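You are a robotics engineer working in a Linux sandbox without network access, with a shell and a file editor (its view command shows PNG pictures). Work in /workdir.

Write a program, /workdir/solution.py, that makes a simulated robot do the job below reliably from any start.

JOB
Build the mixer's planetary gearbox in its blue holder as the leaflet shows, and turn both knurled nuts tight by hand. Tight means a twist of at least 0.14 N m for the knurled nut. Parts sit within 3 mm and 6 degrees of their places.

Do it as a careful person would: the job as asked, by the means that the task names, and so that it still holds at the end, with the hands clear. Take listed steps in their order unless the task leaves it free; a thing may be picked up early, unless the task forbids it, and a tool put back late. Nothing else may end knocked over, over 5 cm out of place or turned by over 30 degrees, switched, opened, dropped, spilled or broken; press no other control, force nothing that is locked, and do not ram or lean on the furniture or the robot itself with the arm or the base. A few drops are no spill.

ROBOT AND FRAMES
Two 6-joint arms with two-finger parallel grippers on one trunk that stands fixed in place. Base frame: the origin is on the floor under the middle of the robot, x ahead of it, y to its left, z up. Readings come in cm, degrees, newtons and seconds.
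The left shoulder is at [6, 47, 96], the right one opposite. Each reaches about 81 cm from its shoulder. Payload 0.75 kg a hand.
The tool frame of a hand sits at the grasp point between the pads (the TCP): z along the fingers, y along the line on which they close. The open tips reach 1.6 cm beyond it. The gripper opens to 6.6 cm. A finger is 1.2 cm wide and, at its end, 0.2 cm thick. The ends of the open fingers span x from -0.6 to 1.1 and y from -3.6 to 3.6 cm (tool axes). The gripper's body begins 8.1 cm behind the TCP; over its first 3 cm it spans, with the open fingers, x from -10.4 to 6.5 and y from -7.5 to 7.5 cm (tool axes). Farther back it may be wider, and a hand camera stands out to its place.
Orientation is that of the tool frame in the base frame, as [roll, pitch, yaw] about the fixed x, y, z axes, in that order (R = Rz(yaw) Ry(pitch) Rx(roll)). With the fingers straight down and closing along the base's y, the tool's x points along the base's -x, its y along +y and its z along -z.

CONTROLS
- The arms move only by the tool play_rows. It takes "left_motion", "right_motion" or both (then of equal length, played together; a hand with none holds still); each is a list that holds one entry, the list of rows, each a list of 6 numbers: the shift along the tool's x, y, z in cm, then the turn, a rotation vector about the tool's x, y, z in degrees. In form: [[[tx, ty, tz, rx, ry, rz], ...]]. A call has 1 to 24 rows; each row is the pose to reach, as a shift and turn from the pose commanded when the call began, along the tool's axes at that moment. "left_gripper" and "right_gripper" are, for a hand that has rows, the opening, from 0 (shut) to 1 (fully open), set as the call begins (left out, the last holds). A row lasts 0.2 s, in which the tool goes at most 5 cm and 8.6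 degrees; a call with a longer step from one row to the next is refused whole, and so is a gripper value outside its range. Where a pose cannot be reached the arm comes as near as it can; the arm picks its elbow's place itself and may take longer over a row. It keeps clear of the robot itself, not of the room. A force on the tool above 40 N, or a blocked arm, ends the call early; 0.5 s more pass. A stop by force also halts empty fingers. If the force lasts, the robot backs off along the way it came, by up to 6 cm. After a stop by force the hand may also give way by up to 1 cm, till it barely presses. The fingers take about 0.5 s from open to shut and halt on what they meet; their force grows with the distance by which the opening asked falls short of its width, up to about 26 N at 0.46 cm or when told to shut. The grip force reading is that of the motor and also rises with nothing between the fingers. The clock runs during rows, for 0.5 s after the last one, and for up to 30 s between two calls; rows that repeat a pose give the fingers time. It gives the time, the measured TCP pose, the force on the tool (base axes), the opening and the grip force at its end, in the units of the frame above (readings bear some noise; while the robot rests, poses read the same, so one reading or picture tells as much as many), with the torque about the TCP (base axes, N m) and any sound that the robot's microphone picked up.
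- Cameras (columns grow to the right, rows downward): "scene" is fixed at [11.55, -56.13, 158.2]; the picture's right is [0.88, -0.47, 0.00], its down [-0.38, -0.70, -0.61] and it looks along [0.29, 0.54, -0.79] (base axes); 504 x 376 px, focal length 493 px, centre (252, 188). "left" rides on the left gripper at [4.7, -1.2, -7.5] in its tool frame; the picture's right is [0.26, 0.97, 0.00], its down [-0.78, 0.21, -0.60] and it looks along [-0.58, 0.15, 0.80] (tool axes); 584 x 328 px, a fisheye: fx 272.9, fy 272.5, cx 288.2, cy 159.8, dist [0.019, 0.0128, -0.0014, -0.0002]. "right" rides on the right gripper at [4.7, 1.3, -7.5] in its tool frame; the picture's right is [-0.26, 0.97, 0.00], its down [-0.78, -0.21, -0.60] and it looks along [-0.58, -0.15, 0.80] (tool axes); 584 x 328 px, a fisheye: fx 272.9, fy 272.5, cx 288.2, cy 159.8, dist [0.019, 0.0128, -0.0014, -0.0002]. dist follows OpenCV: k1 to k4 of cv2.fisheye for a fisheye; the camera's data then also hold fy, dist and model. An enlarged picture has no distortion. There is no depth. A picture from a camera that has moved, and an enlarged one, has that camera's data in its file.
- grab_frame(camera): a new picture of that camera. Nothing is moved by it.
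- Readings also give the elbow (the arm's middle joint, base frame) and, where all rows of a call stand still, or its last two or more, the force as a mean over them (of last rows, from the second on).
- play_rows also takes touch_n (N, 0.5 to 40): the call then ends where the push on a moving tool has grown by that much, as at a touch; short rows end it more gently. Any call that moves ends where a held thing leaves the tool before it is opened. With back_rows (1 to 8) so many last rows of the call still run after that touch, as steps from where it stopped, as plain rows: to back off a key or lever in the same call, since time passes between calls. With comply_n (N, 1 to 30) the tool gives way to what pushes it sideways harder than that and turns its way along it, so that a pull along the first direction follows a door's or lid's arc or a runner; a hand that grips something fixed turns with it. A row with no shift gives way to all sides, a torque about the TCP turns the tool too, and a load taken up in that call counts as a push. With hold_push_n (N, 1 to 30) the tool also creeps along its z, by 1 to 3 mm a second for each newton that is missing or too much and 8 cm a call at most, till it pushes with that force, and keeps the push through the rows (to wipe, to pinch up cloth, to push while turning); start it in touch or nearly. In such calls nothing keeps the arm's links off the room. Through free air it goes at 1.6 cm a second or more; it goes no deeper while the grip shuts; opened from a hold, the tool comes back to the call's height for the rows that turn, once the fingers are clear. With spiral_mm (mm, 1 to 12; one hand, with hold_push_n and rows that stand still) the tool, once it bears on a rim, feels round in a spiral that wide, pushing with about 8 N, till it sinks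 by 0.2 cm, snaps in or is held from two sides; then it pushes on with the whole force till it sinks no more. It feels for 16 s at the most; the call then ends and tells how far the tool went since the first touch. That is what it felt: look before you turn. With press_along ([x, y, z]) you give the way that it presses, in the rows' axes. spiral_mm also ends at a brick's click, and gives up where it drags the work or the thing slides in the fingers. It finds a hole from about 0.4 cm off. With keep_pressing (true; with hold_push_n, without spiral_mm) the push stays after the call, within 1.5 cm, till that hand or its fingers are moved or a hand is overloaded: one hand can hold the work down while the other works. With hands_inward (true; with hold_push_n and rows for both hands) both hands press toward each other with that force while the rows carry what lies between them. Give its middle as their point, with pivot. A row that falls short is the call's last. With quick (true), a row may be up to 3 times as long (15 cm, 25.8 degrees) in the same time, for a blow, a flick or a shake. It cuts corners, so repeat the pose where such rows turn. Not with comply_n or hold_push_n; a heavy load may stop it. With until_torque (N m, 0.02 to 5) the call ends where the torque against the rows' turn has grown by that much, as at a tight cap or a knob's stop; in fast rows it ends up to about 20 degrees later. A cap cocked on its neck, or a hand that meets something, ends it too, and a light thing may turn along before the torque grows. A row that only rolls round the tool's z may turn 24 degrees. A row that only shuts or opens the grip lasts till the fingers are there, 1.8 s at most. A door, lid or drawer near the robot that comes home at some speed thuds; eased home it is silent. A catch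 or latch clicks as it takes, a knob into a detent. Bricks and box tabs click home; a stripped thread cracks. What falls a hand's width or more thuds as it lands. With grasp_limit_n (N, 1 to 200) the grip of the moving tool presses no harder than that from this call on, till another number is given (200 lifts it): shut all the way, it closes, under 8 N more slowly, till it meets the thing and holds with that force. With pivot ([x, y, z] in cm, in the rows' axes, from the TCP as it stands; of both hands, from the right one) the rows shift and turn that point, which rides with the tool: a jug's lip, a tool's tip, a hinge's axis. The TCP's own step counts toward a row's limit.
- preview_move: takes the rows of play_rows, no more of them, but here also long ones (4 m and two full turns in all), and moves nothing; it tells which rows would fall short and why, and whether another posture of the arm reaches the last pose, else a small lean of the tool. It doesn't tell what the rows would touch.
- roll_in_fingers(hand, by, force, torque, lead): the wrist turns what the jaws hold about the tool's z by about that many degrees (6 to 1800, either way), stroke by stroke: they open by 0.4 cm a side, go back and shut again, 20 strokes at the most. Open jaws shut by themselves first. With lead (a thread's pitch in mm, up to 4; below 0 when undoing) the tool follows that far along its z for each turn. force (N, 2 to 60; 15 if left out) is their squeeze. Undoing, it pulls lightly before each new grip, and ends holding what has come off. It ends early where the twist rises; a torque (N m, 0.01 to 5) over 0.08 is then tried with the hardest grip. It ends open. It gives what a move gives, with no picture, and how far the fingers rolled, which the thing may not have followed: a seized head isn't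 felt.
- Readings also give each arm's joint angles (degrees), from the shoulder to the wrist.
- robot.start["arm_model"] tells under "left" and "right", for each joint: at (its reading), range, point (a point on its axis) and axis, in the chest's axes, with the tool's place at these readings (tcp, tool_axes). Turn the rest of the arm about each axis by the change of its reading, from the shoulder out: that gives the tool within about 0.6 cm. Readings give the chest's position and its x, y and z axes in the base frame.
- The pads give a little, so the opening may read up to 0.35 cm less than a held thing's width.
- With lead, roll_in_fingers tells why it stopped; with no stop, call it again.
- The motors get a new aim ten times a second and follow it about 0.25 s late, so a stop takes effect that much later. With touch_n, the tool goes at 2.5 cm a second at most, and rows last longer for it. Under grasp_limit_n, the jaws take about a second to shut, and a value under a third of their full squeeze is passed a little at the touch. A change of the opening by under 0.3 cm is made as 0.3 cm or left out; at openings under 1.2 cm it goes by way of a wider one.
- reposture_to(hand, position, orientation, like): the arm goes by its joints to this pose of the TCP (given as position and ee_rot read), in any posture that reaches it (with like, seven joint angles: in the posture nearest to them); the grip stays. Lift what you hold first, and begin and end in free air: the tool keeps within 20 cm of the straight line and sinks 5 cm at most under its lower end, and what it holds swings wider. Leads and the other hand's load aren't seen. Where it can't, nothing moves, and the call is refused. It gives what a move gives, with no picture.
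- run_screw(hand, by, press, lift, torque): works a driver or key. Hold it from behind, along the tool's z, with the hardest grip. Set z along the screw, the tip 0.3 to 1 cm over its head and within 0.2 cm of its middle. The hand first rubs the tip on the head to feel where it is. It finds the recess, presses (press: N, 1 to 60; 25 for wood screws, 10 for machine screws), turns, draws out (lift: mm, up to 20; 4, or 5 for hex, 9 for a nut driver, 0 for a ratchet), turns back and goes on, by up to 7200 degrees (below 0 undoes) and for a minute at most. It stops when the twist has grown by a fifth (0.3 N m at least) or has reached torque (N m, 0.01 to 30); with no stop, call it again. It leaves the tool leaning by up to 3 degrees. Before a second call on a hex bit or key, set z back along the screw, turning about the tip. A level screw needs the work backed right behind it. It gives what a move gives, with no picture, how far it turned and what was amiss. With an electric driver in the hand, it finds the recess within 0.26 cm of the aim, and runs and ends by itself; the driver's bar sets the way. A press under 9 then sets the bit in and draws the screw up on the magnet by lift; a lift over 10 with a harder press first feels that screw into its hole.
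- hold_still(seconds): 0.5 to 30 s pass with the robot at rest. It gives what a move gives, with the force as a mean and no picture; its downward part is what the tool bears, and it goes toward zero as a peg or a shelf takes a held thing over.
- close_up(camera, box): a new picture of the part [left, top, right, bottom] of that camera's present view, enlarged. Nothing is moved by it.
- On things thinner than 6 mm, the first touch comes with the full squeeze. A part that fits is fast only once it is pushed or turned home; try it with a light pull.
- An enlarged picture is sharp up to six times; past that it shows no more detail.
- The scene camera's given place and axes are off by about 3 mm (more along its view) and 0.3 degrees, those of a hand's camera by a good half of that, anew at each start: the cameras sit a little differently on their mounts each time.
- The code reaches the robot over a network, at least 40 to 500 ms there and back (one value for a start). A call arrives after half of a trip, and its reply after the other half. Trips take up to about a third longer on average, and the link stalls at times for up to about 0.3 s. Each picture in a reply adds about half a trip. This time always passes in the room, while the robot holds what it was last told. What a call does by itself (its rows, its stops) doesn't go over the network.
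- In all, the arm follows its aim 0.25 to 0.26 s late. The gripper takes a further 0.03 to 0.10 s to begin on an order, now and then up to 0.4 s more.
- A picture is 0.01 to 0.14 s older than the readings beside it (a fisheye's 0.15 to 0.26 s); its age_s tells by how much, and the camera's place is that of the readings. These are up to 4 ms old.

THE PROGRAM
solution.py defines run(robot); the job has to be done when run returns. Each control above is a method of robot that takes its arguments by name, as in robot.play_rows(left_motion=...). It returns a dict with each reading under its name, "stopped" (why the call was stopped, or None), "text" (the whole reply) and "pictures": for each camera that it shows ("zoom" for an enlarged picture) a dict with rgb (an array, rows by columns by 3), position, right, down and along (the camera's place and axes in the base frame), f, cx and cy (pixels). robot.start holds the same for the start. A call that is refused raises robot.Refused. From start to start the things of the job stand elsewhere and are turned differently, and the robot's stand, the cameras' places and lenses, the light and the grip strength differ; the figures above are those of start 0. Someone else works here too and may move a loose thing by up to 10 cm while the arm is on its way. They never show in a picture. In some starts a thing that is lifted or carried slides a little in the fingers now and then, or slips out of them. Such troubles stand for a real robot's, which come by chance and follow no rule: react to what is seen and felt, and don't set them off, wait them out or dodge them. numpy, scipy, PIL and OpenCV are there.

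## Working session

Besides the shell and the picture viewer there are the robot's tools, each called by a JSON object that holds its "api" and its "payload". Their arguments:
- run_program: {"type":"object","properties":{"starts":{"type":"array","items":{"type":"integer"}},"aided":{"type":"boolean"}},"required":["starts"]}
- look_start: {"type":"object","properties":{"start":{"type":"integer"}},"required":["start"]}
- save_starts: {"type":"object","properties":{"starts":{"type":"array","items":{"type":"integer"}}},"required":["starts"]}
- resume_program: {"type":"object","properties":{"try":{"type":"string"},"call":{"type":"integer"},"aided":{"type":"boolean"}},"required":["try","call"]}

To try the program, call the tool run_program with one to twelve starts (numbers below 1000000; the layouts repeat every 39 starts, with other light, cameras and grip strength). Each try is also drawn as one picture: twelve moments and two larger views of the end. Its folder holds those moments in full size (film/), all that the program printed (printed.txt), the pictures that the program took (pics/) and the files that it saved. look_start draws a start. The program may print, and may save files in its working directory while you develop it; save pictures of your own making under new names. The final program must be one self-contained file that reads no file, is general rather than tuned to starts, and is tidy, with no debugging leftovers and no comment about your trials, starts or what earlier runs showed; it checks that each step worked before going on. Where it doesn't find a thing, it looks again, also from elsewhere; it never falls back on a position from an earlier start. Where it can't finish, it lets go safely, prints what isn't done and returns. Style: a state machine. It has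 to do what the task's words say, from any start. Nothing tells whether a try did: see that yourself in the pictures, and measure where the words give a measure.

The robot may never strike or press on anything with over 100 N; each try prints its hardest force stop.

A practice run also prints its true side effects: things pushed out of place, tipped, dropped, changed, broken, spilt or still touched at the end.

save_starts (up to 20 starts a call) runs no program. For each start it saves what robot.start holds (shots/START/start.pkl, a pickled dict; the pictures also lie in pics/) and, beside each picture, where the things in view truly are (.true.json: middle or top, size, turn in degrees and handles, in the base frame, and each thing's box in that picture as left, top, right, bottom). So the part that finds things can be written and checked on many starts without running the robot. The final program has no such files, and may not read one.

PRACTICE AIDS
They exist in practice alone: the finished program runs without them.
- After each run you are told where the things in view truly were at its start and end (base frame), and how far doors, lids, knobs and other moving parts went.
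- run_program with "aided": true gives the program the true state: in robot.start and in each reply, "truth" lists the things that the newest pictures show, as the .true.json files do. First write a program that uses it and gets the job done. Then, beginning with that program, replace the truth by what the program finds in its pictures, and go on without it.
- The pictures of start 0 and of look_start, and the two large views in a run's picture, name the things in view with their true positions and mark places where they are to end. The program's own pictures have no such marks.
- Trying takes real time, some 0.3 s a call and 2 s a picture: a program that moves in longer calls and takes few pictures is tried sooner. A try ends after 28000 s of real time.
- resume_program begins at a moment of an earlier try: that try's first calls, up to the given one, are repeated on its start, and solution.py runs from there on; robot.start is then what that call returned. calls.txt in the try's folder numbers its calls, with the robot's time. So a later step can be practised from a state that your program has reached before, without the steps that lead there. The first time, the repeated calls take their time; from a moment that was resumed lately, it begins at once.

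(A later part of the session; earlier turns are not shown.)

```bash
cd /workdir; for d in runs/02[3-6]_* runs/04[0-2]_*; do n=$(grep -c "== " $d/notes.txt); e=$(grep -a "left the tool\|SLID\|not in the fingers" $d/notes.txt | grep -av '!!' | cut -c1-90 | sed 's/\[[^]]*\]//g' | tr '\n' '|' | cut -c1-330); echo "$d picks=$n $e"; done
```

```text
runs/023_start1 picks=9 520: TROUBLE the black planet carrier is not in the fingers|
runs/023_start16 picks=2 
runs/023_start2 picks=19 59: TROUBLE stopped in row 7 (left hand): the held thing left the tool; the commanded pose|
runs/023_start7 picks=0 
runs/024_start1 picks=0 
runs/024_start16 picks=0 
runs/024_start2 picks=0 
runs/025_start0 picks=0 
runs/025_start14 picks=0 
runs/025_start15 picks=0 
runs/025_start19 picks=0 
runs/025_start3 picks=0 
runs/025_start5 picks=0 
runs/025_start7 picks=0 
runs/025_start8 picks=0 
runs/026_start0 picks=14 275: grip 0.55  SLID 0.63 [-0.08 -0.09  0.01 -1.61  1|417: grip 0.50  SLID 0.70 [-0.32 -0.62  0.1  -7.4   4|
runs/026_start1 picks=18 406: grip 0.79  SLID 0.87 [-0.03 -0.03 -0.16  1.16  0|451: grip 0.58  SLID 0.66 [-0.02 -0.01 -0.14  1.97 -1|660: grip 0.79  SLID 0.88 [-0.02 -0.04 -0.15  1.32  0|886: grip 0.60  SLID 0.72 [ 0.04  0.02  0.16 -2.07 -3|
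runs/026_start14 picks=14 332: grip 0.56  SLID 0.67 [ 0.03 -0.08 -0.32  1.61 -0|412: grip 0.26  SLID 0.70 [ 0.02 -0.06 -0.34 -0.69 -1|
runs/026_start2 picks=19 276: grip 0.61  SLID 0.80 [ 0.25  0.07  0.   -0.33 -2|475: grip 0.26  SLID 0.38 [ 0.02 -0.25 -0.46 -2.27  2|insert: the tall black ring gear is not in the fingers|479: grip 0.28  SLID 0.43 [-0.   -0.22 -0.55 -1.07  1|insert: stopped in row 6 (left hand): the held thing left the tool; the commanded pose is |
runs/026_start3 picks=14 399: grip 0.73  SLID 0.84 [-0.03 -0.   -0.1   0.97  1|
runs/026_start5 picks=20 
runs/026_start7 picks=7 179: grip 0.28  SLID 0.73 [ 0.2  -0.18 -0.03 -0.11 -0|
runs/026_start8 picks=5 insert: the steel planet is not in the fingers|set_down: the steel planet is not in the fingers|set_down: the steel planet is not in the fingers|set_down: the steel planet is not in the fingers|set_down: the steel planet is not in the fingers|set_down: the steel planet is not in the fingers|
runs/040_start0 picks=4 121: grip 0.58  SLID 0.72 [-0.08 -0.09  0.   -1.85  1|pick: stopped in row 7 (left hand): the held thing left the tool; the commanded pose is no|
runs/040_start14 picks=18 211: grip 0.50  SLID 0.76 [-0.2  -0.42  0.04 -5.17  2|340: grip 0.78  SLID 0.88 [-0.02  0.01 -0.1   0.84  0|512: grip 0.69  SLID 0.82 [ 0.01 -0.08  0.07 -0.39  1|
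runs/040_start19 picks=10 
runs/040_start2 picks=3 
runs/040_start3 picks=22 343: grip 0.50  SLID 0.76 [ 0.15 -0.07  0.26  0.13 -0|377: grip 0.59  SLID 0.81 [-0.    0.    0.24  0.42  0|385: grip 0.76  SLID 0.86 [-0.04 -0.05 -0.2   0.16  1|418: grip 0.54  SLID 0.64 [-0.03  0.01 -0.15 -0.13  0|453: grip 0.59  SLID 0.74 [-0.02 -0.05  0.19  0.16  0|461: grip 0.67  SLID 0.78 [-0.07  0.05 -0.26 -1.38  0|627: g
runs/040_start5 picks=19 675: grip 0.43  SLID 0.75 [-0.06  0.21  0.03  9.86  1|740: grip 0.61  SLID 0.69 [ 0.08 -0.05 -0.08 -0.72  0|825: grip 0.63  SLID 0.77 [ 0.02 -0.01  0.01 -2.19 -2|849: grip 0.66  SLID 0.76 [ 0.01 -0.01  0.01 -2.08 -2|
runs/040_start7 picks=13 665: grip 0.68  SLID 0.80 [ 0.03 -0.04  0.06 -2.92 -2|707: grip 0.50  SLID 0.76 [-0.07  0.12  0.04  7.89  4|
runs/040_start8 picks=20 135: grip 0.61  SLID 0.71 [ 0.06 -0.07 -0.16  0.13 -0|254: grip 0.59  SLID 0.71 [-0.18 -0.4   0.03 -3.58  1|pick: stopped in row 7 (left hand): the held thing left the tool; the commanded pose is no|763: grip 0.19  SLID 0.58 [-0.31 -0.2  -0.78 -3.08  6|840: grip 0.44  SLID 0.56 [  0.43  -0.76   0.42 -12.3|850: grip 0.20  SLID 0.
runs/041_start19 picks=4 339: grip 0.30  SLID 0.67 [-0.02  0.16 -0.29  7.56 -2|
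runs/042_start39 picks=19 399: grip 0.35  SLID 0.78 [-0.01  0.03 -0.41  0.19  0|set_down: stopped in row 10 (left hand): the held thing left the tool; the commanded pose |
runs/042_start41 picks=20 343: grip 0.39  SLID 0.58 [ 0.02  0.    0.13 -0.17  0|pick: stopped in row 7 (right hand): the held thing left the tool; the commanded pose is n|756: grip 0.60  SLID 0.77 [ 0.04 -0.08  0.04 -4.14 -1|769: grip 0.45  SLID 0.74 [-0.11  0.04  0.09  3.07  7|
runs/042_start43 picks=19 376: grip 0.31  SLID 0.74 [ 0.01 -0.03 -0.44 -0.51 -0|423: grip 0.30  SLID 0.71 [ 0.06  0.14 -0.49  1.37 -0|500: grip 0.62  SLID 0.79 [-0.06  0.02  0.09  0.99  0|
runs/042_start46 picks=11 219: grip 0.65  SLID 0.83 [ 0.04 -0.06  0.04 -6.28 -4|
runs/042_start47 picks=20 776: grip 0.26  SLID 0.66 [-0.03  0.17 -0.77  0.87  0.91  0|791: grip 0.59  SLID 0.69 [ 0.07  0.09  0.12  1.46 -0|856: grip 0.56  SLID 0.75 [ 0.01 -0.01  0.09 -2.64 -1|878: grip 0.78  SLID 0.91 [-0.04 -0.06 -0.2  -2.87  1|
runs/042_start54 picks=20 875: grip 0.61  SLID 0.72 [ 0.02 -0.02  0.02 -2.58 -2|
runs/042_start56 picks=5 
runs/042_start58 picks=21 206: grip 0.20  SLID 0.69 [-0.35 -0.03 -0.05  0.78  4|673: grip 0.20  SLID 0.83 [-0.11  0.15  0.01  0.63 -0|757: grip 0.50  SLID 0.60 [ 0.05 -0.01 -0.08 -0.26 -0|832: grip 0.68  SLID 0.78 [ 0.   -0.04 -0.08 -3.24 -0|893: grip 0.24  SLID 0.47 [-0.45  0.34  0.17  4.77  0|insert: the small bearing is not in the fingers as it should
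```

```bash
cd /workdir; ./mk harness n0 t1
```

```text
(no output)
```

{"api": "run_program", "payload": {"starts": [84,172,87,88,89,90,91,96], "aided": true}}

```text
start 84: the program ran to its end; ended at 788 s after 365 calls; force stops 0; side effects: none; picture: runs/047_start84/film.png
truly, at the start (base frame, cm): gearbox housing middle [35.3, 2.5, 77.8], turned 173.0 degrees; large ball bearing middle [32.3, -9.3, 74.4], turned -29.0 degrees; output carrier middle [43.6, -7.6, 77.0], turned 1.0 degrees; black planet carrier middle [55.6, -30.2, 77.3], turned -89.0 degrees; motor pinion middle [56.7, -43.8, 75.9], turned 21.0 degrees; steel planet gear middle [34.7, -20.8, 74.6], turned -101.0 degrees; steel planet gear middle [44.8, -31.1, 74.6], turned -170.0 degrees; steel planet gear middle [39.7, -32.8, 74.6], turned 42.0 degrees; steel planet gear middle [48.3, -39.1, 74.6], turned -18.0 degrees; bronze planet gear middle [42.8, -14.3, 74.5], turned -93.0 degrees; bronze planet gear middle [39.0, -19.5, 74.5], turned -54.0 degrees; bronze planet gear middle [41.0, -27.4, 74.5], turned -80.0 degrees; tall black ring gear middle [37.2, 14.5, 75.0], turned -161.0 degrees; short bronze ring gear middle [48.2, 4.0, 74.7], turned 9.0 degrees; gearbox end cover middle [48.6, 14.8, 74.8], turned -139.0 degrees; small ball bearing middle [34.0, -15.2, 74.4], turned -89.0 degrees
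truly, at the end (base frame, cm): gearbox housing middle [49.6, -9.5, 80.7], turned -94.0 degrees; large ball bearing middle [32.3, -9.3, 74.4], turned -29.0 degrees; output carrier middle [39.8, -41.5, 77.0], turned -110.0 degrees; black planet carrier middle [55.6, -30.2, 77.3], turned -89.0 degrees; motor pinion middle [56.7, -43.8, 75.9], turned 21.0 degrees; steel planet gear middle [34.7, -20.8, 74.6], turned -101.0 degrees; steel planet gear middle [44.8, -31.1, 74.6], turned -170.0 degrees; steel planet gear middle [39.7, -32.8, 74.6], turned 42.0 degrees; steel planet gear middle [48.3, -39.1, 74.6], turned -18.0 degrees; bronze planet gear middle [42.8, -14.3, 74.5], turned -93.0 degrees; bronze planet gear middle [39.0, -19.5, 74.5], turned -54.0 degrees; bronze planet gear middle [41.0, -27.4, 74.5], turned -80.0 degrees; tall black ring gear middle [37.2, 14.5, 75.0], turned -161.0 degrees; short bronze ring gear middle [48.2, 4.0, 74.7], turned 9.0 degrees; gearbox end cover middle [48.6, 14.8, 74.8], turned -139.0 degrees; small ball bearing middle [34.0, -15.2, 74.4], turned -89.0 degrees
built 0 []
real 912 s, cpu 264 s, calls 365

start 172: the program ran to its end; ended at 1649 s after 1003 calls; force stops 0; side effects: none; picture: runs/047_start172/film.png
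truly, at the start (base frame, cm): gearbox housing middle [32.8, 11.4, 77.8], turned 93.0 degrees; large ball bearing middle [46.9, 18.1, 74.4], turned 46.0 degrees; output carrier middle [50.1, 8.2, 77.0], turned 142.0 degrees; black planet carrier middle [49.2, -15.7, 77.3], turned -88.0 degrees; motor pinion middle [52.9, 2.0, 75.9], turned 157.0 degrees; steel planet gear middle [39.6, -16.6, 74.6], turned -47.0 degrees; steel planet gear middle [31.7, 4.2, 74.6], turned -106.0 degrees; steel planet gear middle [28.8, -12.7, 74.6], turned -69.0 degrees; steel planet gear middle [36.9, -30.2, 74.6], turned 58.0 degrees; bronze planet gear middle [40.0, 12.9, 74.5], turned 20.0 degrees; bronze planet gear middle [36.4, -1.2, 74.5], turned -4.0 degrees; bronze planet gear middle [38.6, -9.4, 74.5], turned -95.0 degrees; tall black ring gear middle [30.3, 33.8, 75.0], turned -94.0 degrees; short bronze ring gear middle [40.7, 30.4, 74.7], turned -19.0 degrees; gearbox end cover middle [61.7, 34.2, 74.8], turned -2.0 degrees; small ball bearing middle [57.8, -19.3, 74.4], turned -88.0 degrees
truly, at the end (base frame, cm): gearbox housing middle [45.1, 5.6, 80.2], turned 90.0 degrees; black planet carrier middle [45.2, 5.6, 80.9], turned 58.0 degrees; motor pinion middle [45.1, 5.7, 83.3], turned 47.0 degrees; bronze planet gear middle [46.0, 6.8, 81.9], turned 42.0 degrees; bronze planet gear middle [45.9, 4.2, 81.9], turned -18.0 degrees; bronze planet gear middle [43.6, 5.6, 81.9], turned -46.0 degrees; tall black ring gear middle [45.1, 5.6, 80.0], turned 90.0 degrees; short bronze ring gear middle [45.1, 5.5, 81.7], turned 90.0 degrees; gearbox end cover middle [61.7, 34.2, 74.8], turned -2.0 degrees; small ball bearing middle [39.7, -5.7, 74.4], turned 170.0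 degrees; knurled nut middle [35.0, 10.6, 74.9], turned 123.0 degrees; knurled nut middle [34.2, 3.4, 74.9], turned -75.0 degrees; black end plate middle [33.1, -43.0, 74.6], turned -90.0 degrees; orange ring middle [25.6, 53.5, 74.7], turned -90.0 degrees; motor cylinder middle [42.1, -42.5, 76.0], turned -90.0 degrees; cracked buffer ring middle [36.6, 53.5, 74.7], turned -90.0 degrees
built 14 []
real 1663 s, cpu 174 s, calls 1003

start 87: the program ran to its end; ended at 1509 s after 1014 calls; force stops 0; side effects: none; picture: runs/047_start87/film.png
truly, at the start (base frame, cm): gearbox housing middle [43.2, 12.4, 77.8], turned 120.0 degrees; large ball bearing middle [33.4, 7.0, 74.4], turned -142.0 degrees; output carrier middle [36.5, -28.6, 77.0], turned -58.0 degrees; black planet carrier middle [50.1, -19.1, 77.3], turned -92.0 degrees; motor pinion middle [56.2, -30.3, 75.9], turned 37.0 degrees; steel planet gear middle [34.8, -0.2, 74.6], turned -61.0 degrees; steel planet gear middle [27.1, -16.0, 74.6], turned 157.0 degrees; steel planet gear middle [33.8, -20.7, 74.6], turned 169.0 degrees; steel planet gear middle [28.4, -25.2, 74.6], turned -20.0 degrees; bronze planet gear middle [36.1, -5.4, 74.5], turned -71.0 degrees; bronze planet gear middle [28.5, -2.6, 74.5], turned -112.0 degrees; bronze planet gear middle [36.3, -13.7, 74.5], turned -92.0 degrees; tall black ring gear middle [35.1, 22.2, 75.0], turned -3.0 degrees; short bronze ring gear middle [46.2, 30.3, 74.7], turned 7.0 degrees; gearbox end cover middle [62.9, 29.4, 74.8], turned -17.0 degrees; small ball bearing middle [30.9, -9.2, 74.4], turned -40.0 degrees
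truly, at the end (base frame, cm): gearbox housing middle [45.1, 0.5, 80.2], turned -90.0 degrees; black planet carrier middle [45.1, 0.5, 80.9], turned 82.0 degrees; motor pinion middle [45.0, 0.5, 83.3], turned 157.0 degrees; bronze planet gear middle [43.7, -0.1, 81.9], turned 40.0 degrees; bronze planet gear middle [45.3, 2.0, 81.9], turned -8.0 degrees; bronze planet gear middle [46.2, -0.4, 81.9], turned 154.0 degrees; tall black ring gear middle [45.1, 0.5, 80.0], turned 90.0 degrees; short bronze ring gear middle [45.1, 0.5, 81.7], turned 90.0 degrees; gearbox end cover middle [62.9, 29.4, 74.8], turned -17.0 degrees; small ball bearing middle [34.4, -2.1, 74.4], turned 50.0 degrees; knurled nut middle [35.3, 5.0, 74.9], turned -111.0 degrees; knurled nut middle [42.6, 11.9, 74.9], turned -99.0 degrees; black end plate middle [33.1, -48.0, 74.6], turned -90.0 degrees; orange ring middle [25.6, 48.5, 74.7], turned -90.0 degrees; cracked buffer ring middle [36.6, 48.5, 74.7], turned -90.0 degrees; motor cylinder middle [42.1, -47.5, 76.0], turned -90.0 degrees
built 14 []
real 1587 s, cpu 206 s, calls 1014

start 88: the program ran to its end; ended at 2309 s after 1423 calls; force stops 0; side effects: none; picture: runs/047_start88/film.png
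truly, at the start (base frame, cm): gearbox housing middle [39.7, 8.2, 77.8], turned -90.0 degrees; large ball bearing middle [40.6, -2.3, 74.4], turned 86.0 degrees; output carrier middle [55.5, 10.6, 77.0], turned 0.0 degrees; black planet carrier middle [60.5, -21.9, 77.3], turned -87.0 degrees; motor pinion middle [44.3, -6.1, 75.9], turned -168.0 degrees; steel planet gear middle [40.1, -11.5, 74.6], turned 136.0 degrees; steel planet gear middle [38.5, -16.7, 74.6], turned 98.0 degrees; steel planet gear middle [40.4, -31.5, 74.6], turned -113.0 degrees; steel planet gear middle [43.5, -38.2, 74.6], turned 154.0 degrees; bronze planet gear middle [48.4, -9.2, 74.5], turned -159.0 degrees; bronze planet gear middle [53.8, -19.2, 74.5], turned -86.0 degrees; bronze planet gear middle [55.1, -26.2, 74.5], turned -93.0 degrees; tall black ring gear middle [41.5, 21.1, 75.0], turned 33.0 degrees; short bronze ring gear middle [52.2, 23.8, 74.7], turned -74.0 degrees; gearbox end cover middle [69.8, 23.6, 74.8], turned -119.0 degrees; small ball bearing middle [45.3, -15.9, 74.4], turned 37.0 degrees
truly, at the end (base frame, cm): gearbox housing middle [55.1, -4.5, 80.2], turned -92.0 degrees; large ball bearing middle [55.1, -4.4, 78.5], turned 162.0 degrees; output carrier middle [55.1, -4.4, 77.8], turned 7.0 degrees; black planet carrier middle [55.1, -4.3, 80.9], turned 6.0 degrees; motor pinion middle [55.1, -4.4, 83.3], turned 151.0 degrees; steel planet gear middle [53.6, -4.5, 80.3], turned 163.0 degrees; steel planet gear middle [55.3, -5.9, 80.3], turned -20.0 degrees; steel planet gear middle [54.9, -2.9, 80.3], turned 85.0 degrees; steel planet gear middle [56.6, -4.2, 80.3], turned 15.0 degrees; bronze planet gear middle [54.2, -3.1, 81.9], turned -70.0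 degrees; bronze planet gear middle [56.6, -4.1, 81.9], turned 15.0 degrees; bronze planet gear middle [54.5, -5.7, 81.9], turned 59.0 degrees; tall black ring gear middle [55.1, -4.5, 80.0], turned -93.0 degrees; short bronze ring gear middle [55.1, -4.5, 81.7], turned 87.0 degrees; gearbox end cover middle [55.1, -4.5, 83.2], turned -93.0 degrees; small ball bearing middle [55.1, -4.4, 83.7], turned 140.0 degrees
built 18 []
real 3438 s, cpu 148 s, calls 1423

start 89: the program ran to its end; ended at 2384 s after 1282 calls; force stops 0; side effects: none; picture: runs/047_start89/film.png
truly, at the start (base frame, cm): gearbox housing middle [36.2, 6.1, 77.8], turned 96.0 degrees; large ball bearing middle [42.9, 2.8, 74.4], turned -163.0 degrees; output carrier middle [41.2, -33.2, 77.0], turned -4.0 degrees; black planet carrier middle [55.7, -19.8, 77.3], turned -88.0 degrees; motor pinion middle [31.8, -6.7, 75.9], turned 157.0 degrees; steel planet gear middle [36.6, -10.5, 74.6], turned -49.0 degrees; steel planet gear middle [41.9, -21.8, 74.6], turned -73.0 degrees; steel planet gear middle [32.1, -21.6, 74.6], turned -160.0 degrees; steel planet gear middle [46.2, -30.1, 74.6], turned 67.0 degrees; bronze planet gear middle [43.5, -7.9, 74.5], turned 58.0 degrees; bronze planet gear middle [37.5, -6.1, 74.5], turned -15.0 degrees; bronze planet gear middle [37.1, -15.6, 74.5], turned -68.0 degrees; tall black ring gear middle [36.5, 17.7, 75.0], turned -142.0 degrees; short bronze ring gear middle [49.3, 15.5, 74.7], turned 11.0 degrees; gearbox end cover middle [42.2, 28.8, 74.8], turned -131.0 degrees; small ball bearing middle [61.6, -35.5, 74.4], turned 83.0 degrees
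truly, at the end (base frame, cm): gearbox housing middle [50.1, 0.5, 80.2], turned 88.0 degrees; large ball bearing middle [50.1, 0.5, 78.5], turned 155.0 degrees; output carrier middle [50.1, 0.5, 77.8], turned -101.0 degrees; black planet carrier middle [50.1, 0.5, 80.9], turned 37.0 degrees; motor pinion middle [50.1, 0.5, 83.3], turned -138.0 degrees; steel planet gear middle [50.4, 2.0, 80.3], turned 5.0 degrees; steel planet gear middle [51.5, 0.2, 80.3], turned 175.0 degrees; steel planet gear middle [48.6, 0.8, 80.3], turned 57.0 degrees; steel planet gear middle [49.8, -0.9, 80.3], turned 6.0 degrees; bronze planet gear middle [51.3, 1.5, 81.9], turned 152.0 degrees; bronze planet gear middle [48.8, 1.1, 81.9], turned 53.0 degrees; bronze planet gear middle [50.3, -0.9, 81.9], turned -167.0 degrees; tall black ring gear middle [50.1, 0.5, 80.0], turned 87.0 degrees; short bronze ring gear middle [50.1, 0.5, 81.7], turned -93.0 degrees; gearbox end cover middle [50.1, 0.5, 83.2], turned 87.0 degrees; small ball bearing middle [50.1, 0.5, 83.7], turned 169.0 degrees
built 18 []
real 3188 s, cpu 134 s, calls 1282

start 90: the program ran to its end; ended at 2193 s after 1284 calls; force stops 0; side effects: none; picture: runs/047_start90/film.png
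truly, at the start (base frame, cm): gearbox housing middle [36.1, 11.7, 77.8], turned -115.0 degrees; large ball bearing middle [28.0, 12.4, 74.4], turned 34.0 degrees; output carrier middle [39.9, -27.6, 77.0], turned -53.0 degrees; black planet carrier middle [49.6, -18.8, 77.3], turned -90.0 degrees; motor pinion middle [33.8, -17.7, 75.9], turned -141.0 degrees; steel planet gear middle [37.4, -20.9, 74.6], turned -165.0 degrees; steel planet gear middle [28.1, -10.2, 74.6], turned 73.0 degrees; steel planet gear middle [30.4, -21.4, 74.6], turned -84.0 degrees; steel planet gear middle [32.3, -30.0, 74.6], turned -70.0 degrees; bronze planet gear middle [43.6, -10.1, 74.5], turned -159.0 degrees; bronze planet gear middle [38.5, -10.3, 74.5], turned -142.0 degrees; bronze planet gear middle [33.0, -9.6, 74.5], turned -96.0 degrees; tall black ring gear middle [32.0, 25.7, 75.0], turned 40.0 degrees; short bronze ring gear middle [54.6, 24.2, 74.7], turned 8.0 degrees; gearbox end cover middle [45.7, 33.9, 74.8], turned -93.0 degrees; small ball bearing middle [34.7, 0.0, 74.4], turned 29.0 degrees
truly, at the end (base frame, cm): gearbox housing middle [45.1, 0.6, 80.2], turned 88.0 degrees; large ball bearing middle [45.1, 0.6, 78.5], turned 126.0 degrees; output carrier middle [45.1, 0.6, 77.8], turned -164.0 degrees; black planet carrier middle [45.1, 0.6, 80.9], turned 95.0 degrees; motor pinion middle [45.1, 0.6, 83.3], turned 105.0 degrees; steel planet gear middle [45.5, -0.8, 80.3], turned 110.0 degrees; steel planet gear middle [46.5, 1.0, 80.3], turned 105.0 degrees; steel planet gear middle [43.6, 0.2, 80.3], turned 127.0 degrees; steel planet gear middle [44.6, 2.0, 80.3], turned -164.0 degrees; bronze planet gear middle [46.5, -0.1, 81.9], turned -72.0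 degrees; bronze planet gear middle [43.9, -0.3, 81.9], turned 35.0 degrees; bronze planet gear middle [45.0, 2.0, 81.9], turned -93.0 degrees; tall black ring gear middle [45.1, 0.5, 80.0], turned 87.0 degrees; short bronze ring gear middle [45.1, 0.6, 81.7], turned -93.0 degrees; gearbox end cover middle [45.1, 0.5, 83.2], turned 88.0 degrees; small ball bearing middle [45.1, 0.6, 83.7], turned 37.0 degrees
built 18 []
real 3084 s, cpu 116 s, calls 1284

start 91: the program ran to its end; ended at 2289 s after 1395 calls; force stops 0; side effects: none; picture: runs/047_start91/film.png
truly, at the start (base frame, cm): gearbox housing middle [38.1, 4.7, 77.8], turned 41.0 degrees; large ball bearing middle [54.6, 18.7, 74.4], turned 33.0 degrees; output carrier middle [60.2, 0.0, 77.0], turned 116.0 degrees; black planet carrier middle [60.5, -17.6, 77.3], turned -87.0 degrees; motor pinion middle [45.1, -3.2, 75.9], turned 44.0 degrees; steel planet gear middle [40.9, -5.3, 74.6], turned -109.0 degrees; steel planet gear middle [41.7, -19.4, 74.6], turned -158.0 degrees; steel planet gear middle [45.4, -28.8, 74.6], turned -73.0 degrees; steel planet gear middle [51.5, -25.9, 74.6], turned 103.0 degrees; bronze planet gear middle [46.2, 6.9, 74.5], turned -80.0 degrees; bronze planet gear middle [43.4, -9.2, 74.5], turned 107.0 degrees; bronze planet gear middle [45.6, -17.6, 74.5], turned -64.0 degrees; tall black ring gear middle [43.4, 25.0, 75.0], turned -69.0 degrees; short bronze ring gear middle [52.5, 27.2, 74.7], turned -93.0 degrees; gearbox end cover middle [67.1, 28.8, 74.8], turned 99.0 degrees; small ball bearing middle [58.5, 12.0, 74.4], turned -43.0 degrees
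truly, at the end (base frame, cm): gearbox housing middle [55.1, 0.5, 80.2], turned 88.0 degrees; large ball bearing middle [55.1, 0.6, 78.5], turned 68.0 degrees; output carrier middle [55.1, 0.6, 77.8], turned -95.0 degrees; black planet carrier middle [55.1, 0.5, 80.9], turned -8.0 degrees; motor pinion middle [55.1, 0.5, 83.3], turned 62.0 degrees; steel planet gear middle [53.7, 0.7, 80.3], turned -151.0 degrees; steel planet gear middle [55.3, 2.0, 80.3], turned -3.0 degrees; steel planet gear middle [56.6, 0.4, 80.3], turned 104.0 degrees; steel planet gear middle [55.0, -0.9, 80.3], turned -142.0 degrees; bronze planet gear middle [54.2, -0.6, 81.9], turned -26.0 degrees; bronze planet gear middle [54.6, 1.9, 81.9], turned 41.0 degrees; bronze planet gear middle [56.6, 0.3, 81.9], turned -106.0 degrees; tall black ring gear middle [55.1, 0.6, 80.0], turned 88.0 degrees; short bronze ring gear middle [55.1, 0.5, 81.7], turned -92.0 degrees; gearbox end cover middle [55.1, 0.5, 83.2], turned 88.0 degrees; small ball bearing middle [55.1, 0.5, 83.7], turned -23.0 degrees
built 18 []
real 3055 s, cpu 129 s, calls 1395

start 96: the program ran to its end; ended at 2259 s after 1322 calls; force stops 0; side effects: none; picture: runs/047_start96/film.png
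truly, at the start (base frame, cm): gearbox housing middle [50.4, 20.8, 77.8], turned -149.0 degrees; large ball bearing middle [35.8, 5.0, 74.4], turned -56.0 degrees; output carrier middle [39.6, -20.4, 77.0], turned -58.0 degrees; black planet carrier middle [54.3, -15.9, 77.3], turned -83.0 degrees; motor pinion middle [60.6, -25.1, 75.9], turned 34.0 degrees; steel planet gear middle [38.0, -11.6, 74.6], turned 143.0 degrees; steel planet gear middle [32.9, -9.8, 74.6], turned 178.0 degrees; steel planet gear middle [45.3, -23.8, 74.6], turned -91.0 degrees; steel planet gear middle [38.6, -27.0, 74.6], turned 114.0 degrees; bronze planet gear middle [39.7, 11.7, 74.5], turned -133.0 degrees; bronze planet gear middle [35.5, -0.1, 74.5], turned -54.0 degrees; bronze planet gear middle [45.8, -9.4, 74.5], turned -98.0 degrees; tall black ring gear middle [40.2, 24.2, 75.0], turned -90.0 degrees; short bronze ring gear middle [42.7, 35.1, 74.7], turned -117.0 degrees; gearbox end cover middle [53.8, 33.5, 74.8], turned -6.0 degrees; small ball bearing middle [60.4, -28.2, 74.4], turned 74.0 degrees
truly, at the end (base frame, cm): gearbox housing middle [50.1, 5.6, 80.2], turned 88.0 degrees; black planet carrier middle [50.2, 5.6, 80.9], turned 19.0 degrees; motor pinion middle [50.2, 5.6, 83.3], turned 134.0 degrees; steel planet gear middle [48.7, 5.5, 80.3], turned 65.0 degrees; steel planet gear middle [50.1, 7.1, 80.3], turned 147.0 degrees; steel planet gear middle [51.6, 5.7, 80.3], turned 56.0 degrees; bronze planet gear middle [49.9, 4.2, 81.9], turned -25.0 degrees; bronze planet gear middle [49.1, 6.6, 81.9], turned 7.0 degrees; bronze planet gear middle [51.6, 6.1, 81.9], turned -46.0 degrees; tall black ring gear middle [50.1, 5.5, 80.0], turned 88.0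 degrees; short bronze ring gear middle [50.1, 5.6, 81.7], turned -92.0 degrees; gearbox end cover middle [50.1, 5.6, 83.2], turned -92.0 degrees; small ball bearing middle [50.1, 5.6, 83.7], turned 175.0 degrees; knurled nut middle [50.0, 2.2, 84.2], turned -34.0 degrees; knurled nut middle [50.2, 9.0, 84.2], turned -5.0 degrees; orange ring middle [30.6, 53.5, 74.7], turned -90.0 degrees
built 18 []
real 3021 s, cpu 208 s, calls 1322
```

```bash
cd /workdir; cat /tmp/ev.sh; for s in 84 172 87 88 89 90 91 96; do echo "--- $s"; sh /tmp/ev.sh runs/047_start$s | cut -c1-200 | head -24; done
```

```text
#!/bin/sh
# events of a run
grep -v "  ident\|: gearbox\|: turned\|: grip 0\.[5-9][0-9] \[[^S]*$\|: locate.* 0\.[5-9]\|: placed 0\.[5-9]\|: seen\|: down\|: stroke \|: block\|: opening\| truth \[\|: T \|TRUTH.*[0-9] $" $1/notes.txt | cut -c1-${2:-200}
--- 84
23: fingers 0.96 [-0.02 -0.02 -0.05] 7
23: [ 0.61  0.22 -0.22 -2.13 -1.2  -1.63] [50.58 -9.29 74.  ] -0.00
44: fingers 0.91 [-0.26  0.06 -0.1 ] 14
44: [ 0.34  0.41 -0.33 -1.53 -0.43  2.28] [50.45 -9.44 74.  ] -0.02
88: STOCK [('black planet carrier', [56.1, -30.2, 76.0], 0)] 19 []
88: == output carrier right -10 110 0 0.26 ASIDE [44.05 -7.71 77.  ] 0.00
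120: grip 0.37 [-0.03  0.01 -0.08 -0.06 -0.14 -1.85] SLID 0.80 [-0.07  0.03 -0.39  0.27  0.6  -2.16]
132: set down 1.23/1 1.09/1 0.84/1 0.77/1 0.58/2 0.47/1 0.28/2 0.20/1 -0.02/2 -0.14/5
138: == housing right -10 80 260 0.26  [35.68  2.27 77.75] 0.00
160: !! play_rows ['stopped in row 1 (right hand): the held thing left the tool; the commanded pose is now the measured one']
insert: stopped in row 1 (right hand): the held thing left the tool; the commanded pose is now the measured one
165: placed 0.38 [ 0.15 -0.02  0.3  -0.34 -0.15  0.65]
169: placed 0.32 [ 0.16  0.03  0.25  0.81 -0.33 -1.58]
171: placed 0.24 [ 0.12 -0.    0.77  0.4  -0.24 -1.14]
173: placed 0.21 [ 0.31 -0.08  0.22  0.33 -0.13  0.35]
173: caught 0.37 [  0.68   0.09   0.65   4.06 -14.69  -3.39]
check: the housing does not sit in its place
173: lacking ['housing']
180: lacking ['housing']
186: lacking ['housing']
193: lacking ['housing']
199: lacking ['housing']
209: lacking ['housing']
214: lacking ['housing']
--- 172
23: fingers 0.88 [ 0.12 -0.13 -0.13] 7
23: [ 0.46  0.65 -0.4  -3.17  1.97 -0.05] [44.85  5.89 74.  ] -0.14
43: fingers 0.92 [-0.16 -0.02 -0.04] 14
43: [ 0.16  0.    0.01 -0.06  1.21  0.86] [44.72  5.68 74.  ] -0.25
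89: STOCK [('black planet carrier', [48.9, -15.3, 76.0], 0)] 19 []
89: == output carrier left -10 80 0 0.26 ASIDE [49.83  8.59 77.  ] 0.00
124: set down 1.12/1 1.05/0 0.85/2 0.69/2 0.50/1 0.45/2 0.09/1 0.00/2 -0.06/7
130: == housing left -10 60 60 0.26  [32.48 11.51 77.75] 0.00
165: == large bearing left -10 50 70 0.26  [46.66 18.43 74.45] 0.00
198: == output carrier left -10 80 60 0.26  [33.09 23.2  77.  ] 0.00
259: == steel planet left -10 40 80 0.26  [31.39  4.37 74.6 ] 0.00
288: grip 0.63 [ 0.    0.   -0.01 -0.   -0.01 -0.11] SLID 0.76 [-0.03  0.24 -0.39  5.18  0.38 -0.24]
293: == steel planet left -20 90 110 0.42  [ 28.37 -12.4   74.6 ] 0.00
335: == steel planet right -25 0 220 0.64  [ 39.24 -16.3   74.6 ] 0.00
377: == steel planet right -30 20 280 1.37  [ 36.67 -29.98  74.6 ] 0.00
415: == tall black ring gear left -10 90 90 0.26  [29.96 34.11 75.  ] 0.00
472: == black planet carrier right -25 110 250 0.62  [ 48.93 -15.33  77.3 ] 0.00
501: centre [ 0.08  0.04 -0.  ]
513: == bronze planet left -10 100 80 0.26  [36.13 -0.9  74.45] 0.00
548: centre [ 0.05 -0.1  -0.  ]
557: == bronze planet left -10 80 100 0.26  [39.77 13.29 74.45] 0.00
587: centre [ 0.14 -0.11 -0.  ]
595: == bronze planet left -20 130 180 0.83  [38.27 -9.12 74.45] 0.00
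630: centre [ 0.05  0.05 -0.  ]
--- 87
23: fingers 0.92 [-0.1  -0.1  -0.22] 7
23: [-0.77 -0.14  0.38  0.75  0.48 -0.23] [45.14  0.83 74.  ] 0.20
43: fingers 0.92 [-0.15 -0.07 -0.21] 14
43: [ 0.25  0.62 -0.76 -1.83  3.42 -1.71] [44.58  0.35 74.  ] -0.36
93: STOCK [('black planet carrier', [49.4, -19.3, 76.0], 0)] 19 []
93: == housing left -10 290 110 0.27  [43.   12.26 77.75] 0.00
138: == large bearing left -10 10 110 0.28  [33.16  6.88 74.45] 0.00
177: == output carrier right -15 0 250 0.30  [ 35.63 -28.62  77.  ] 0.00
239: == steel planet right -10 0 250 0.26  [ 33.07 -20.71  74.6 ] 0.00
275: == steel planet left -15 50 110 0.30  [34.25 -0.17 74.6 ] 0.00
279: locate steel planet 0.02 [ 0.38  1.81  0.14 -0.03 -0.04  5.4 ]
pick: the steel planet is not where it was
282: lacking ['steel planet']
294: == steel planet right -15 0 250 0.31  [ 26.29 -15.9   74.6 ] 0.00
331: == steel planet left -10 100 100 0.26  [37.29  4.4  74.6 ] 0.00
372: == steel planet right -10 0 210 0.26  [ 27.56 -25.12  74.6 ] 0.00
390: grip 0.60 [-0.01 -0.01 -0.    0.03 -0.02 -0.01] SLID 0.74 [-0.02  0.01 -0.09  1.01 -1.99 -0.26]
410: == tall black ring gear left -15 110 290 0.34  [34.87 22.23 75.  ] 0.00
481: == black planet carrier right -15 70 250 0.30  [ 49.43 -19.3   77.3 ] 0.00
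513: centre [-0.01  0.08 -0.  ]
522: == bronze planet right -15 0 250 0.30  [ 35.57 -13.63  74.45] 0.00
550: centre [ 0.07 -0.03 -0.  ]
559: == bronze planet left -10 0 100 0.26  [28.15 -2.79 74.45] 0.00
580: grip 0.56 [ 0.06  0.01  0.06  0.05  0.01 -0.01] SLID 0.68 [ 0.01 -0.01  0.22  0.14  0.08 -0.04]
--- 88
23: fingers 0.91 [-0.   -0.07  0.09] 7
23: [-0.17  0.14 -0.03 -0.9   0.98 -0.47] [55.04 -4.09 74.  ] -0.02
44: fingers 0.93 [-0.1   0.24 -0.17] 14
44: [ 0.42 -0.19  0.07  1.88 -3.31 -2.27] [55.67 -3.53 74.  ] 0.40
92: STOCK [('black planet carrier', [61.4, -20.7, 76.0], 0)] 20 []
92: == housing right -30 250 250 0.89  [40.03  9.12 77.75] 0.00
129: == large bearing right -30 170 250 0.89  [41.16 -1.56 74.45] 0.00
173: == output carrier left -40 90 120 2.00  [55.9  11.61 77.  ] 0.00
217: grip 0.79 [-0.   -0.01 -0.01 -0.07 -0.   -0.05] SLID 0.90 [ 0.02 -0.16 -0.03 -1.49 -0.17 -0.03]
222: == steel planet right -35 0 250 1.26  [ 44.5  -37.23  74.6 ] 0.00
260: == steel planet right -25 0 210 0.70  [ 41.3  -30.55  74.6 ] 0.00
281: grip 0.65 [ 0.12 -0.02  0.04 -0.02 -0.01  0.06] SLID 0.79 [ 0.2   0.01  0.27  0.27 -5.07  0.62]
301: == steel planet right -30 120 180 0.90  [ 40.71 -10.6   74.6 ] 0.00
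333: == steel planet right -30 0 250 0.89  [ 39.16 -15.81  74.6 ] 0.00
371: == tall black ring gear left -40 120 120 1.95  [41.65 21.94 75.  ] 0.00
424: == black planet carrier right -25 150 240 0.74  [ 61.38 -20.67  77.3 ] 0.00
461: centre [-0.01  0.   -0.  ]
467: == bronze planet right -40 130 280 2.08  [ 55.97 -25.03  74.45] 0.00
493: centre [ 0.03  0.03 -0.  ]
499: == bronze planet right -30 140 240 0.98  [ 54.61 -18.1   74.45] 0.00
532: centre [ 0.1   0.04 -0.  ]
546: == bronze planet right -25 150 240 1.95  [49.07 -8.14 74.45] 0.00
579: centre [ 0.14  0.02 -0.  ]
587: == short bronze ring gear left -10 50 50 2.11 ASIDE [52.33 24.99 74.7 ] 0.00
--- 89
23: fingers 0.93 [-0.36  0.14  0.51] 7
23: [ 1.1   0.58 -0.56 -2.62 -0.57 -1.04] [50.3   0.43 74.  ] -0.21
44: fingers 0.92 [-0.13  0.09 -0.45] 14
44: [-0.4   0.19 -0.31  0.59  0.54 -3.13] [50.24  0.44 74.  ] -0.35
87: STOCK [('black planet carrier', [56.0, -19.9, 76.0], 0)] 19 []
87: == housing left -20 110 110 0.52  [36.52  6.04 77.75] 0.00
120: == large bearing left -20 150 110 0.49  [43.23  2.69 74.45] 0.00
169: == output carrier right -25 0 250 0.62  [ 41.52 -33.19  77.  ] 0.00
212: == steel planet left -25 130 100 0.74  [ 36.98 -10.37  74.6 ] 0.00
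217: locate steel planet 0.03 [-1.59 -0.41  0.04 -0.01 -0.04 13.3 ]
pick: the steel planet is not where it was
220: lacking ['steel planet']
230: == steel planet right -25 0 270 0.97  [ 46.56 -30.19  74.6 ] 0.00
260: == steel planet right -25 0 240 0.63  [ 42.35 -21.78  74.6 ] 0.00
291: == steel planet right -30 180 260 1.10  [ 46.35 -12.61  74.6 ] 0.00
326: == steel planet right -25 0 210 0.61  [ 32.43 -21.5   74.6 ] 0.00
388: == tall black ring gear left -20 120 120 0.59  [36.92 17.73 75.  ] 0.00
454: == black planet carrier right -25 130 250 0.61  [ 55.96 -19.91  77.3 ] 0.00
503: centre [ 0.19  0.2  -0.  ]
510: == bronze planet right -20 0 260 0.53  [ 37.44 -15.57  74.45] 0.00
538: centre [-0.31 -0.11 -0.  ]
552: == bronze planet right -30 140 240 0.90  [43.93 -7.85 74.45] 0.00
580: centre [ 0.06 -0.06 -0.  ]
592: == bronze planet left -20 90 160 0.43  [37.94 -5.95 74.45] 0.00
--- 90
23: fingers 0.92 [ 0.08  0.02 -0.25] 7
23: [-1.63 -0.09 -0.07  2.81  0.66 -2.67] [45.52  0.84 74.  ] 0.48
43: fingers 0.94 [-0.17 -0.17 -0.06] 14
43: [-1.6  -0.13  0.31  4.   -0.57 -1.63] [45.26  0.72 74.01] 0.19
82: STOCK [('black planet carrier', [50.0, -18.9, 76.0], 0)] 19 []
82: == housing left -10 110 110 0.27  [36.19 11.74 77.75] 0.00
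120: == large bearing left -15 0 90 0.30  [28.05 12.47 74.45] 0.00
154: == output carrier right -15 0 250 0.33  [ 40.16 -27.68  77.  ] 0.00
207: == steel planet right -15 0 250 0.30  [ 37.73 -21.13  74.6 ] 0.00
259: == steel planet left -15 90 110 0.30  [ 28.44 -10.11  74.6 ] 0.00
295: == steel planet right -20 0 250 0.41  [ 32.56 -30.15  74.6 ] 0.00
326: == steel planet right -15 10 210 0.30  [ 30.76 -21.37  74.6 ] 0.00
367: == tall black ring gear left -20 260 80 0.44  [31.91 25.75 75.  ] 0.00
386: grip 0.35 [ 0.02  0.13 -0.04  0.05  0.04 -0.65] SLID 0.82 [ 0.   -0.01 -0.51 -0.43 -0.46 -1.13]
416: == black planet carrier right -15 80 250 0.30  [ 49.97 -18.91  77.3 ] 0.00
447: centre [-0.   -0.01 -0.  ]
453: == bronze planet right -20 180 250 0.41  [ 43.93 -10.28  74.45] 0.00
488: centre [ 0.13  0.14 -0.  ]
496: == bronze planet left -20 100 90 0.41  [33.27 -9.55 74.45] 0.00
531: centre [-0.01 -0.03 -0.  ]
537: == bronze planet right -15 20 200 0.34  [ 38.8  -10.23  74.45] 0.00
577: centre [-0.17  0.39 -0.  ]
588: == short bronze ring gear left -15 280 100 0.34  [54.56 24.39 74.7 ] 0.00
641: == motor pinion right -15 0 250 0.39  [ 34.15 -17.61  75.9 ] 0.00
--- 91
23: fingers 0.93 [-0.1   0.21  0.32] 7
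23: [-0.35  0.41 -0.99  1.97  2.31  1.06] [54.54  0.12 74.  ] 0.25
44: fingers 0.93 [-0.21 -0.15  0.25] 14
44: [ 1.48  0.12  0.24 -3.64 -1.32  1.42] [55.02  0.6  74.  ] 0.67
84: STOCK [('black planet carrier', [60.7, -17.5, 76.0], 0)] 19 []
84: == output carrier left -45 150 30 2.60 ASIDE [60.22  0.   77.  ] 0.00
124: set down 1.24/1 1.10/2 0.99/1 0.80/2 0.67/1 0.42/2 0.27/0 0.02/3 0.01/5 0.01/6
130: == housing left -30 300 120 1.11  [38.05  4.44 77.75] 0.00
169: == large bearing left -30 70 110 1.03  [54.42 18.65 74.45] 0.00
204: == output carrier left -30 180 120 0.92  [41.78 14.26 77.  ] 0.00
259: == steel planet left -30 150 150 0.89  [40.95 -5.36 74.6 ] 0.00
296: == steel planet right -30 100 240 1.25  [ 51.7  -25.95  74.6 ] 0.00
337: == steel planet right -35 60 240 1.42  [ 45.6  -28.91  74.6 ] 0.00
377: == steel planet right -40 100 260 3.79  [ 41.84 -19.49  74.6 ] 0.00
412: == tall black ring gear left -30 300 300 0.98  [43.38 24.83 75.  ] 0.00
472: == black planet carrier right -30 160 240 1.22  [ 60.67 -17.51  77.3 ] 0.00
513: centre [ 0.06  0.07 -0.  ]
521: == bronze planet left -30 60 120 0.95  [46.13  6.81 74.45] 0.00
552: centre [ 0.03 -0.03 -0.  ]
558: == bronze planet right -35 110 240 1.53  [ 45.64 -17.74  74.45] 0.00
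563: locate bronze planet 0.02 [ 1.48  1.96  0.1   0.01 -0.   13.41]
pick: the bronze planet is not where it was
566: lacking ['bronze planet']
572: == bronze planet right -35 290 240 2.53  [ 38.2  -22.86  74.45] 0.00
--- 96
23: fingers 0.95 [-0.12  0.01 -0.13] 7
23: [ 0.37 -0.03  0.09 -1.55 -0.47 -1.73] [50.32  5.85 74.  ] 0.12
43: fingers 0.97 [-0.08  0.17 -0.31] 14
43: [-2.06 -0.19  0.22  6.4  -1.56  0.42] [50.56  6.17 74.  ] 0.30
90: lacking ['black planet carrier']
98: lacking ['black planet carrier']
105: lacking ['black planet carrier']
110: lacking ['black planet carrier']
116: lacking ['black planet carrier']
123: lacking ['black planet carrier']
128: lacking ['black planet carrier']
133: lacking ['black planet carrier']
137: lacking ['black planet carrier']
143: lacking ['black planet carrier']
153: lacking ['black planet carrier']
159: STOCK [('black planet carrier', [54.9, -15.3, 76.0], 0)] 19 []
159: == housing left -10 120 120 0.26  [50.88 21.39 77.75] 0.00
198: == large bearing left -10 0 110 0.29  [36.19  5.59 74.45] 0.00
241: == output carrier right -35 0 240 1.32  [ 40.16 -19.79  77.  ] 0.00
257: !! play_rows ['stopped in row 5 (right hand): the held thing left the tool; the commanded pose is now the measured one']
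insert: stopped in row 5 (right hand): the held thing left the tool; the commanded pose is now the measured one
261: lacking ['output carrier']
266: == output carrier right 40 0 60 2.62  [ 40.83 -18.25  75.61] 70.93
314: == steel planet left -20 90 80 0.41  [33.34 -9.3  74.6 ] 0.00
```

```bash
cd /workdir; cat > /tmp/e2.sh <<'E'
#!/bin/sh
# troubles of a run
grep -a "^[a-z_]*: \|ASIDE\|BAD\|tight\|caught\|Not done\|not to be\|STOCK" $1/notes.txt | grep -av "head pan" | cut -c1-${2:-170}
E
for s in 172 87 88 89 90 91 96; do echo "--- $s"; sh /tmp/e2.sh runs/047_start$s | head -22; done; cat /tmp/pl.py
```

```text
--- 172
89: STOCK [('black planet carrier', [48.9, -15.3, 76.0], 0)] 19 []
89: == output carrier left -10 80 0 0.26 ASIDE [49.83  8.59 77.  ] 0.00
755: == knurled nut left -15 160 30 0.30 ASIDE [40.73 -2.67 74.95] 0.00
798: == knurled nut right -10 0 210 0.26 ASIDE [42.54 -8.72 74.95] 0.00
835: == small bearing right -10 230 130 0.26 ASIDE [ 57.57 -19.02  74.35] 0.00
choose: there is no way to bring the end cover to its place
929: == knurled nut left -10 20 20 0.26 ASIDE [34.97 10.32 74.95] 0.00
964: == knurled nut left -10 50 50 0.26 ASIDE [33.93  3.68 74.95] 0.00
choose: there is no way to bring the end cover to its place
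Not done: end cover, small bearing, knurled nut, knurled nut
--- 87
93: STOCK [('black planet carrier', [49.4, -19.3, 76.0], 0)] 19 []
pick: the steel planet is not where it was
748: == knurled nut right -10 300 200 0.26 ASIDE [41.77 -7.93 74.95] 0.00
801: == small bearing right -10 0 90 0.26 ASIDE [30.56 -9.35 74.35] 0.00
836: == knurled nut right -40 130 210 2.77 ASIDE [ 43.49 -17.27  74.95] 0.00
choose: there is no way to bring the end cover to its place
941: == knurled nut left -10 10 20 0.26 ASIDE [42.21 11.99 74.95] 0.00
976: == knurled nut left -10 20 20 0.26 ASIDE [34.84  5.21 74.95] 0.00
choose: there is no way to bring the end cover to its place
Not done: end cover, small bearing, knurled nut, knurled nut
--- 88
92: STOCK [('black planet carrier', [61.4, -20.7, 76.0], 0)] 20 []
587: == short bronze ring gear left -10 50 50 2.11 ASIDE [52.33 24.99 74.7 ] 0.00
pick: the motor pinion is not where it was
732: == end cover left -30 30 30 7.39 ASIDE [69.87 24.93 74.79] 0.00
1075: tight -0.01 [0.07 0.14 0.09 0.15 0.15 0.2  0.16]
1417: tight 0.03 [0.1  0.18 0.13 0.12 0.15 0.17 0.16]
The gearbox is built and its nuts are tight.
--- 89
87: STOCK [('black planet carrier', [56.0, -19.9, 76.0], 0)] 19 []
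pick: the steel planet is not where it was
1065: tight -0.02 [0.07 0.1  0.21 0.17 0.17 0.18 0.18]
1277: tight -0.02 [0.07 0.13 0.11 0.25 0.21 0.17 0.19]
The gearbox is built and its nuts are tight.
--- 90
82: STOCK [('black planet carrier', [50.0, -18.9, 76.0], 0)] 19 []
1070: tight 0.02 [0.16 0.16 0.25 0.27 0.25 0.26 0.33]
1279: tight -0.01 [0.09 0.16 0.28 0.21 0.19 0.22 0.24]
The gearbox is built and its nuts are tight.
--- 91
84: STOCK [('black planet carrier', [60.7, -17.5, 76.0], 0)] 19 []
84: == output carrier left -45 150 30 2.60 ASIDE [60.22  0.   77.  ] 0.00
pick: the bronze planet is not where it was
1150: tight 0.05 [0.15 0.22 0.13 0.15 0.14 0.15 0.15]
1389: tight -0.01 [0.06 0.08 0.16 0.16 0.27 0.19 0.21]
The gearbox is built and its nuts are tight.
--- 96
159: STOCK [('black planet carrier', [54.9, -15.3, 76.0], 0)] 19 []
insert: stopped in row 5 (right hand): the held thing left the tool; the commanded pose is now the measured one
pick: stopped in row 7 (left hand): the held thing left the tool; the commanded pose is now the measured one
1119: tight 0.06 [0.09 0.13 0.15 0.13 0.19 0.15 0.12]
1317: tight 0.01 [0.06 0.09 0.2  0.23 0.25 0.27 0.22]
The gearbox is built and its nuts are tight.
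exec(open('/workdir/dev/lib.py').read())
import time
rng=np.random.default_rng(0)
def show(j):
    t0=time.time(); j.setbacks=0
    try: j.choose()
    except Trouble as e: print('   NONE',e,'%.1f s'%(time.time()-t0)); return None
    p=j.plan; a=lean_of(tool_for(p.thing.kind,p.thing.frame,p.lean,p.pick_yaw)); b=lean_of(tool_for(p.thing.kind,p.goal,p.lean,p.place_yaw))
    print('  ',p.thing.kind.name,'FIT' if p.fits else 'aside %s tilt %d az %d'%(p.goal[:2,3].round(),tilt_of(p.goal),math.degrees(math.atan2(p.goal[1,2],p.goal[0,2]))),p.arm.name,p.lean,p.pick_yaw,p.place_yaw,'leans %d %d cost %.1f'%(a,b,p.cost),'%.1f s'%(time.time()-t0))
    return p
def runit(j):
    for k in range(4):
        p=show(j)
        if p is None or p.fits: break
        p.thing.frame=p.goal; p.thing.set_aside=True
j=load_state('runs/040_start19',303); print('start19'); runit(j)
for k in range(int(sys.argv[1])):
    d,n=[('040_start0',186),('040_start19',303)][k%2]
    j=load_state('runs/'+d,n); w=j.world; t=[t for t in w.things if t.kind is OUTPUT_CARRIER][0]
    while True:
        c=w.holder[:3,3]+(rng.uniform(-17,7),rng.uniform(-38,30),0); az=rng.uniform(0,360)
        F=pose(rotation=about_z(az)@about_y(71)); F=shifted(F,c-OUTPUT_CARRIER.middle(F)*(1,1,0)-UP*OUTPUT_CARRIER.heights(F)[0])
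        sk=carry(F,OUTPUT_CARRIER.shape.skin)
        if min(s.distance(carry(inverse(f),sk)).min() for s,f in w.bodies(t))>0.05 and w.leaflets.distance(sk).min()>0: break
    t.frame=F; print(d,c[:2].round(),'az %d'%az); runit(j)
```

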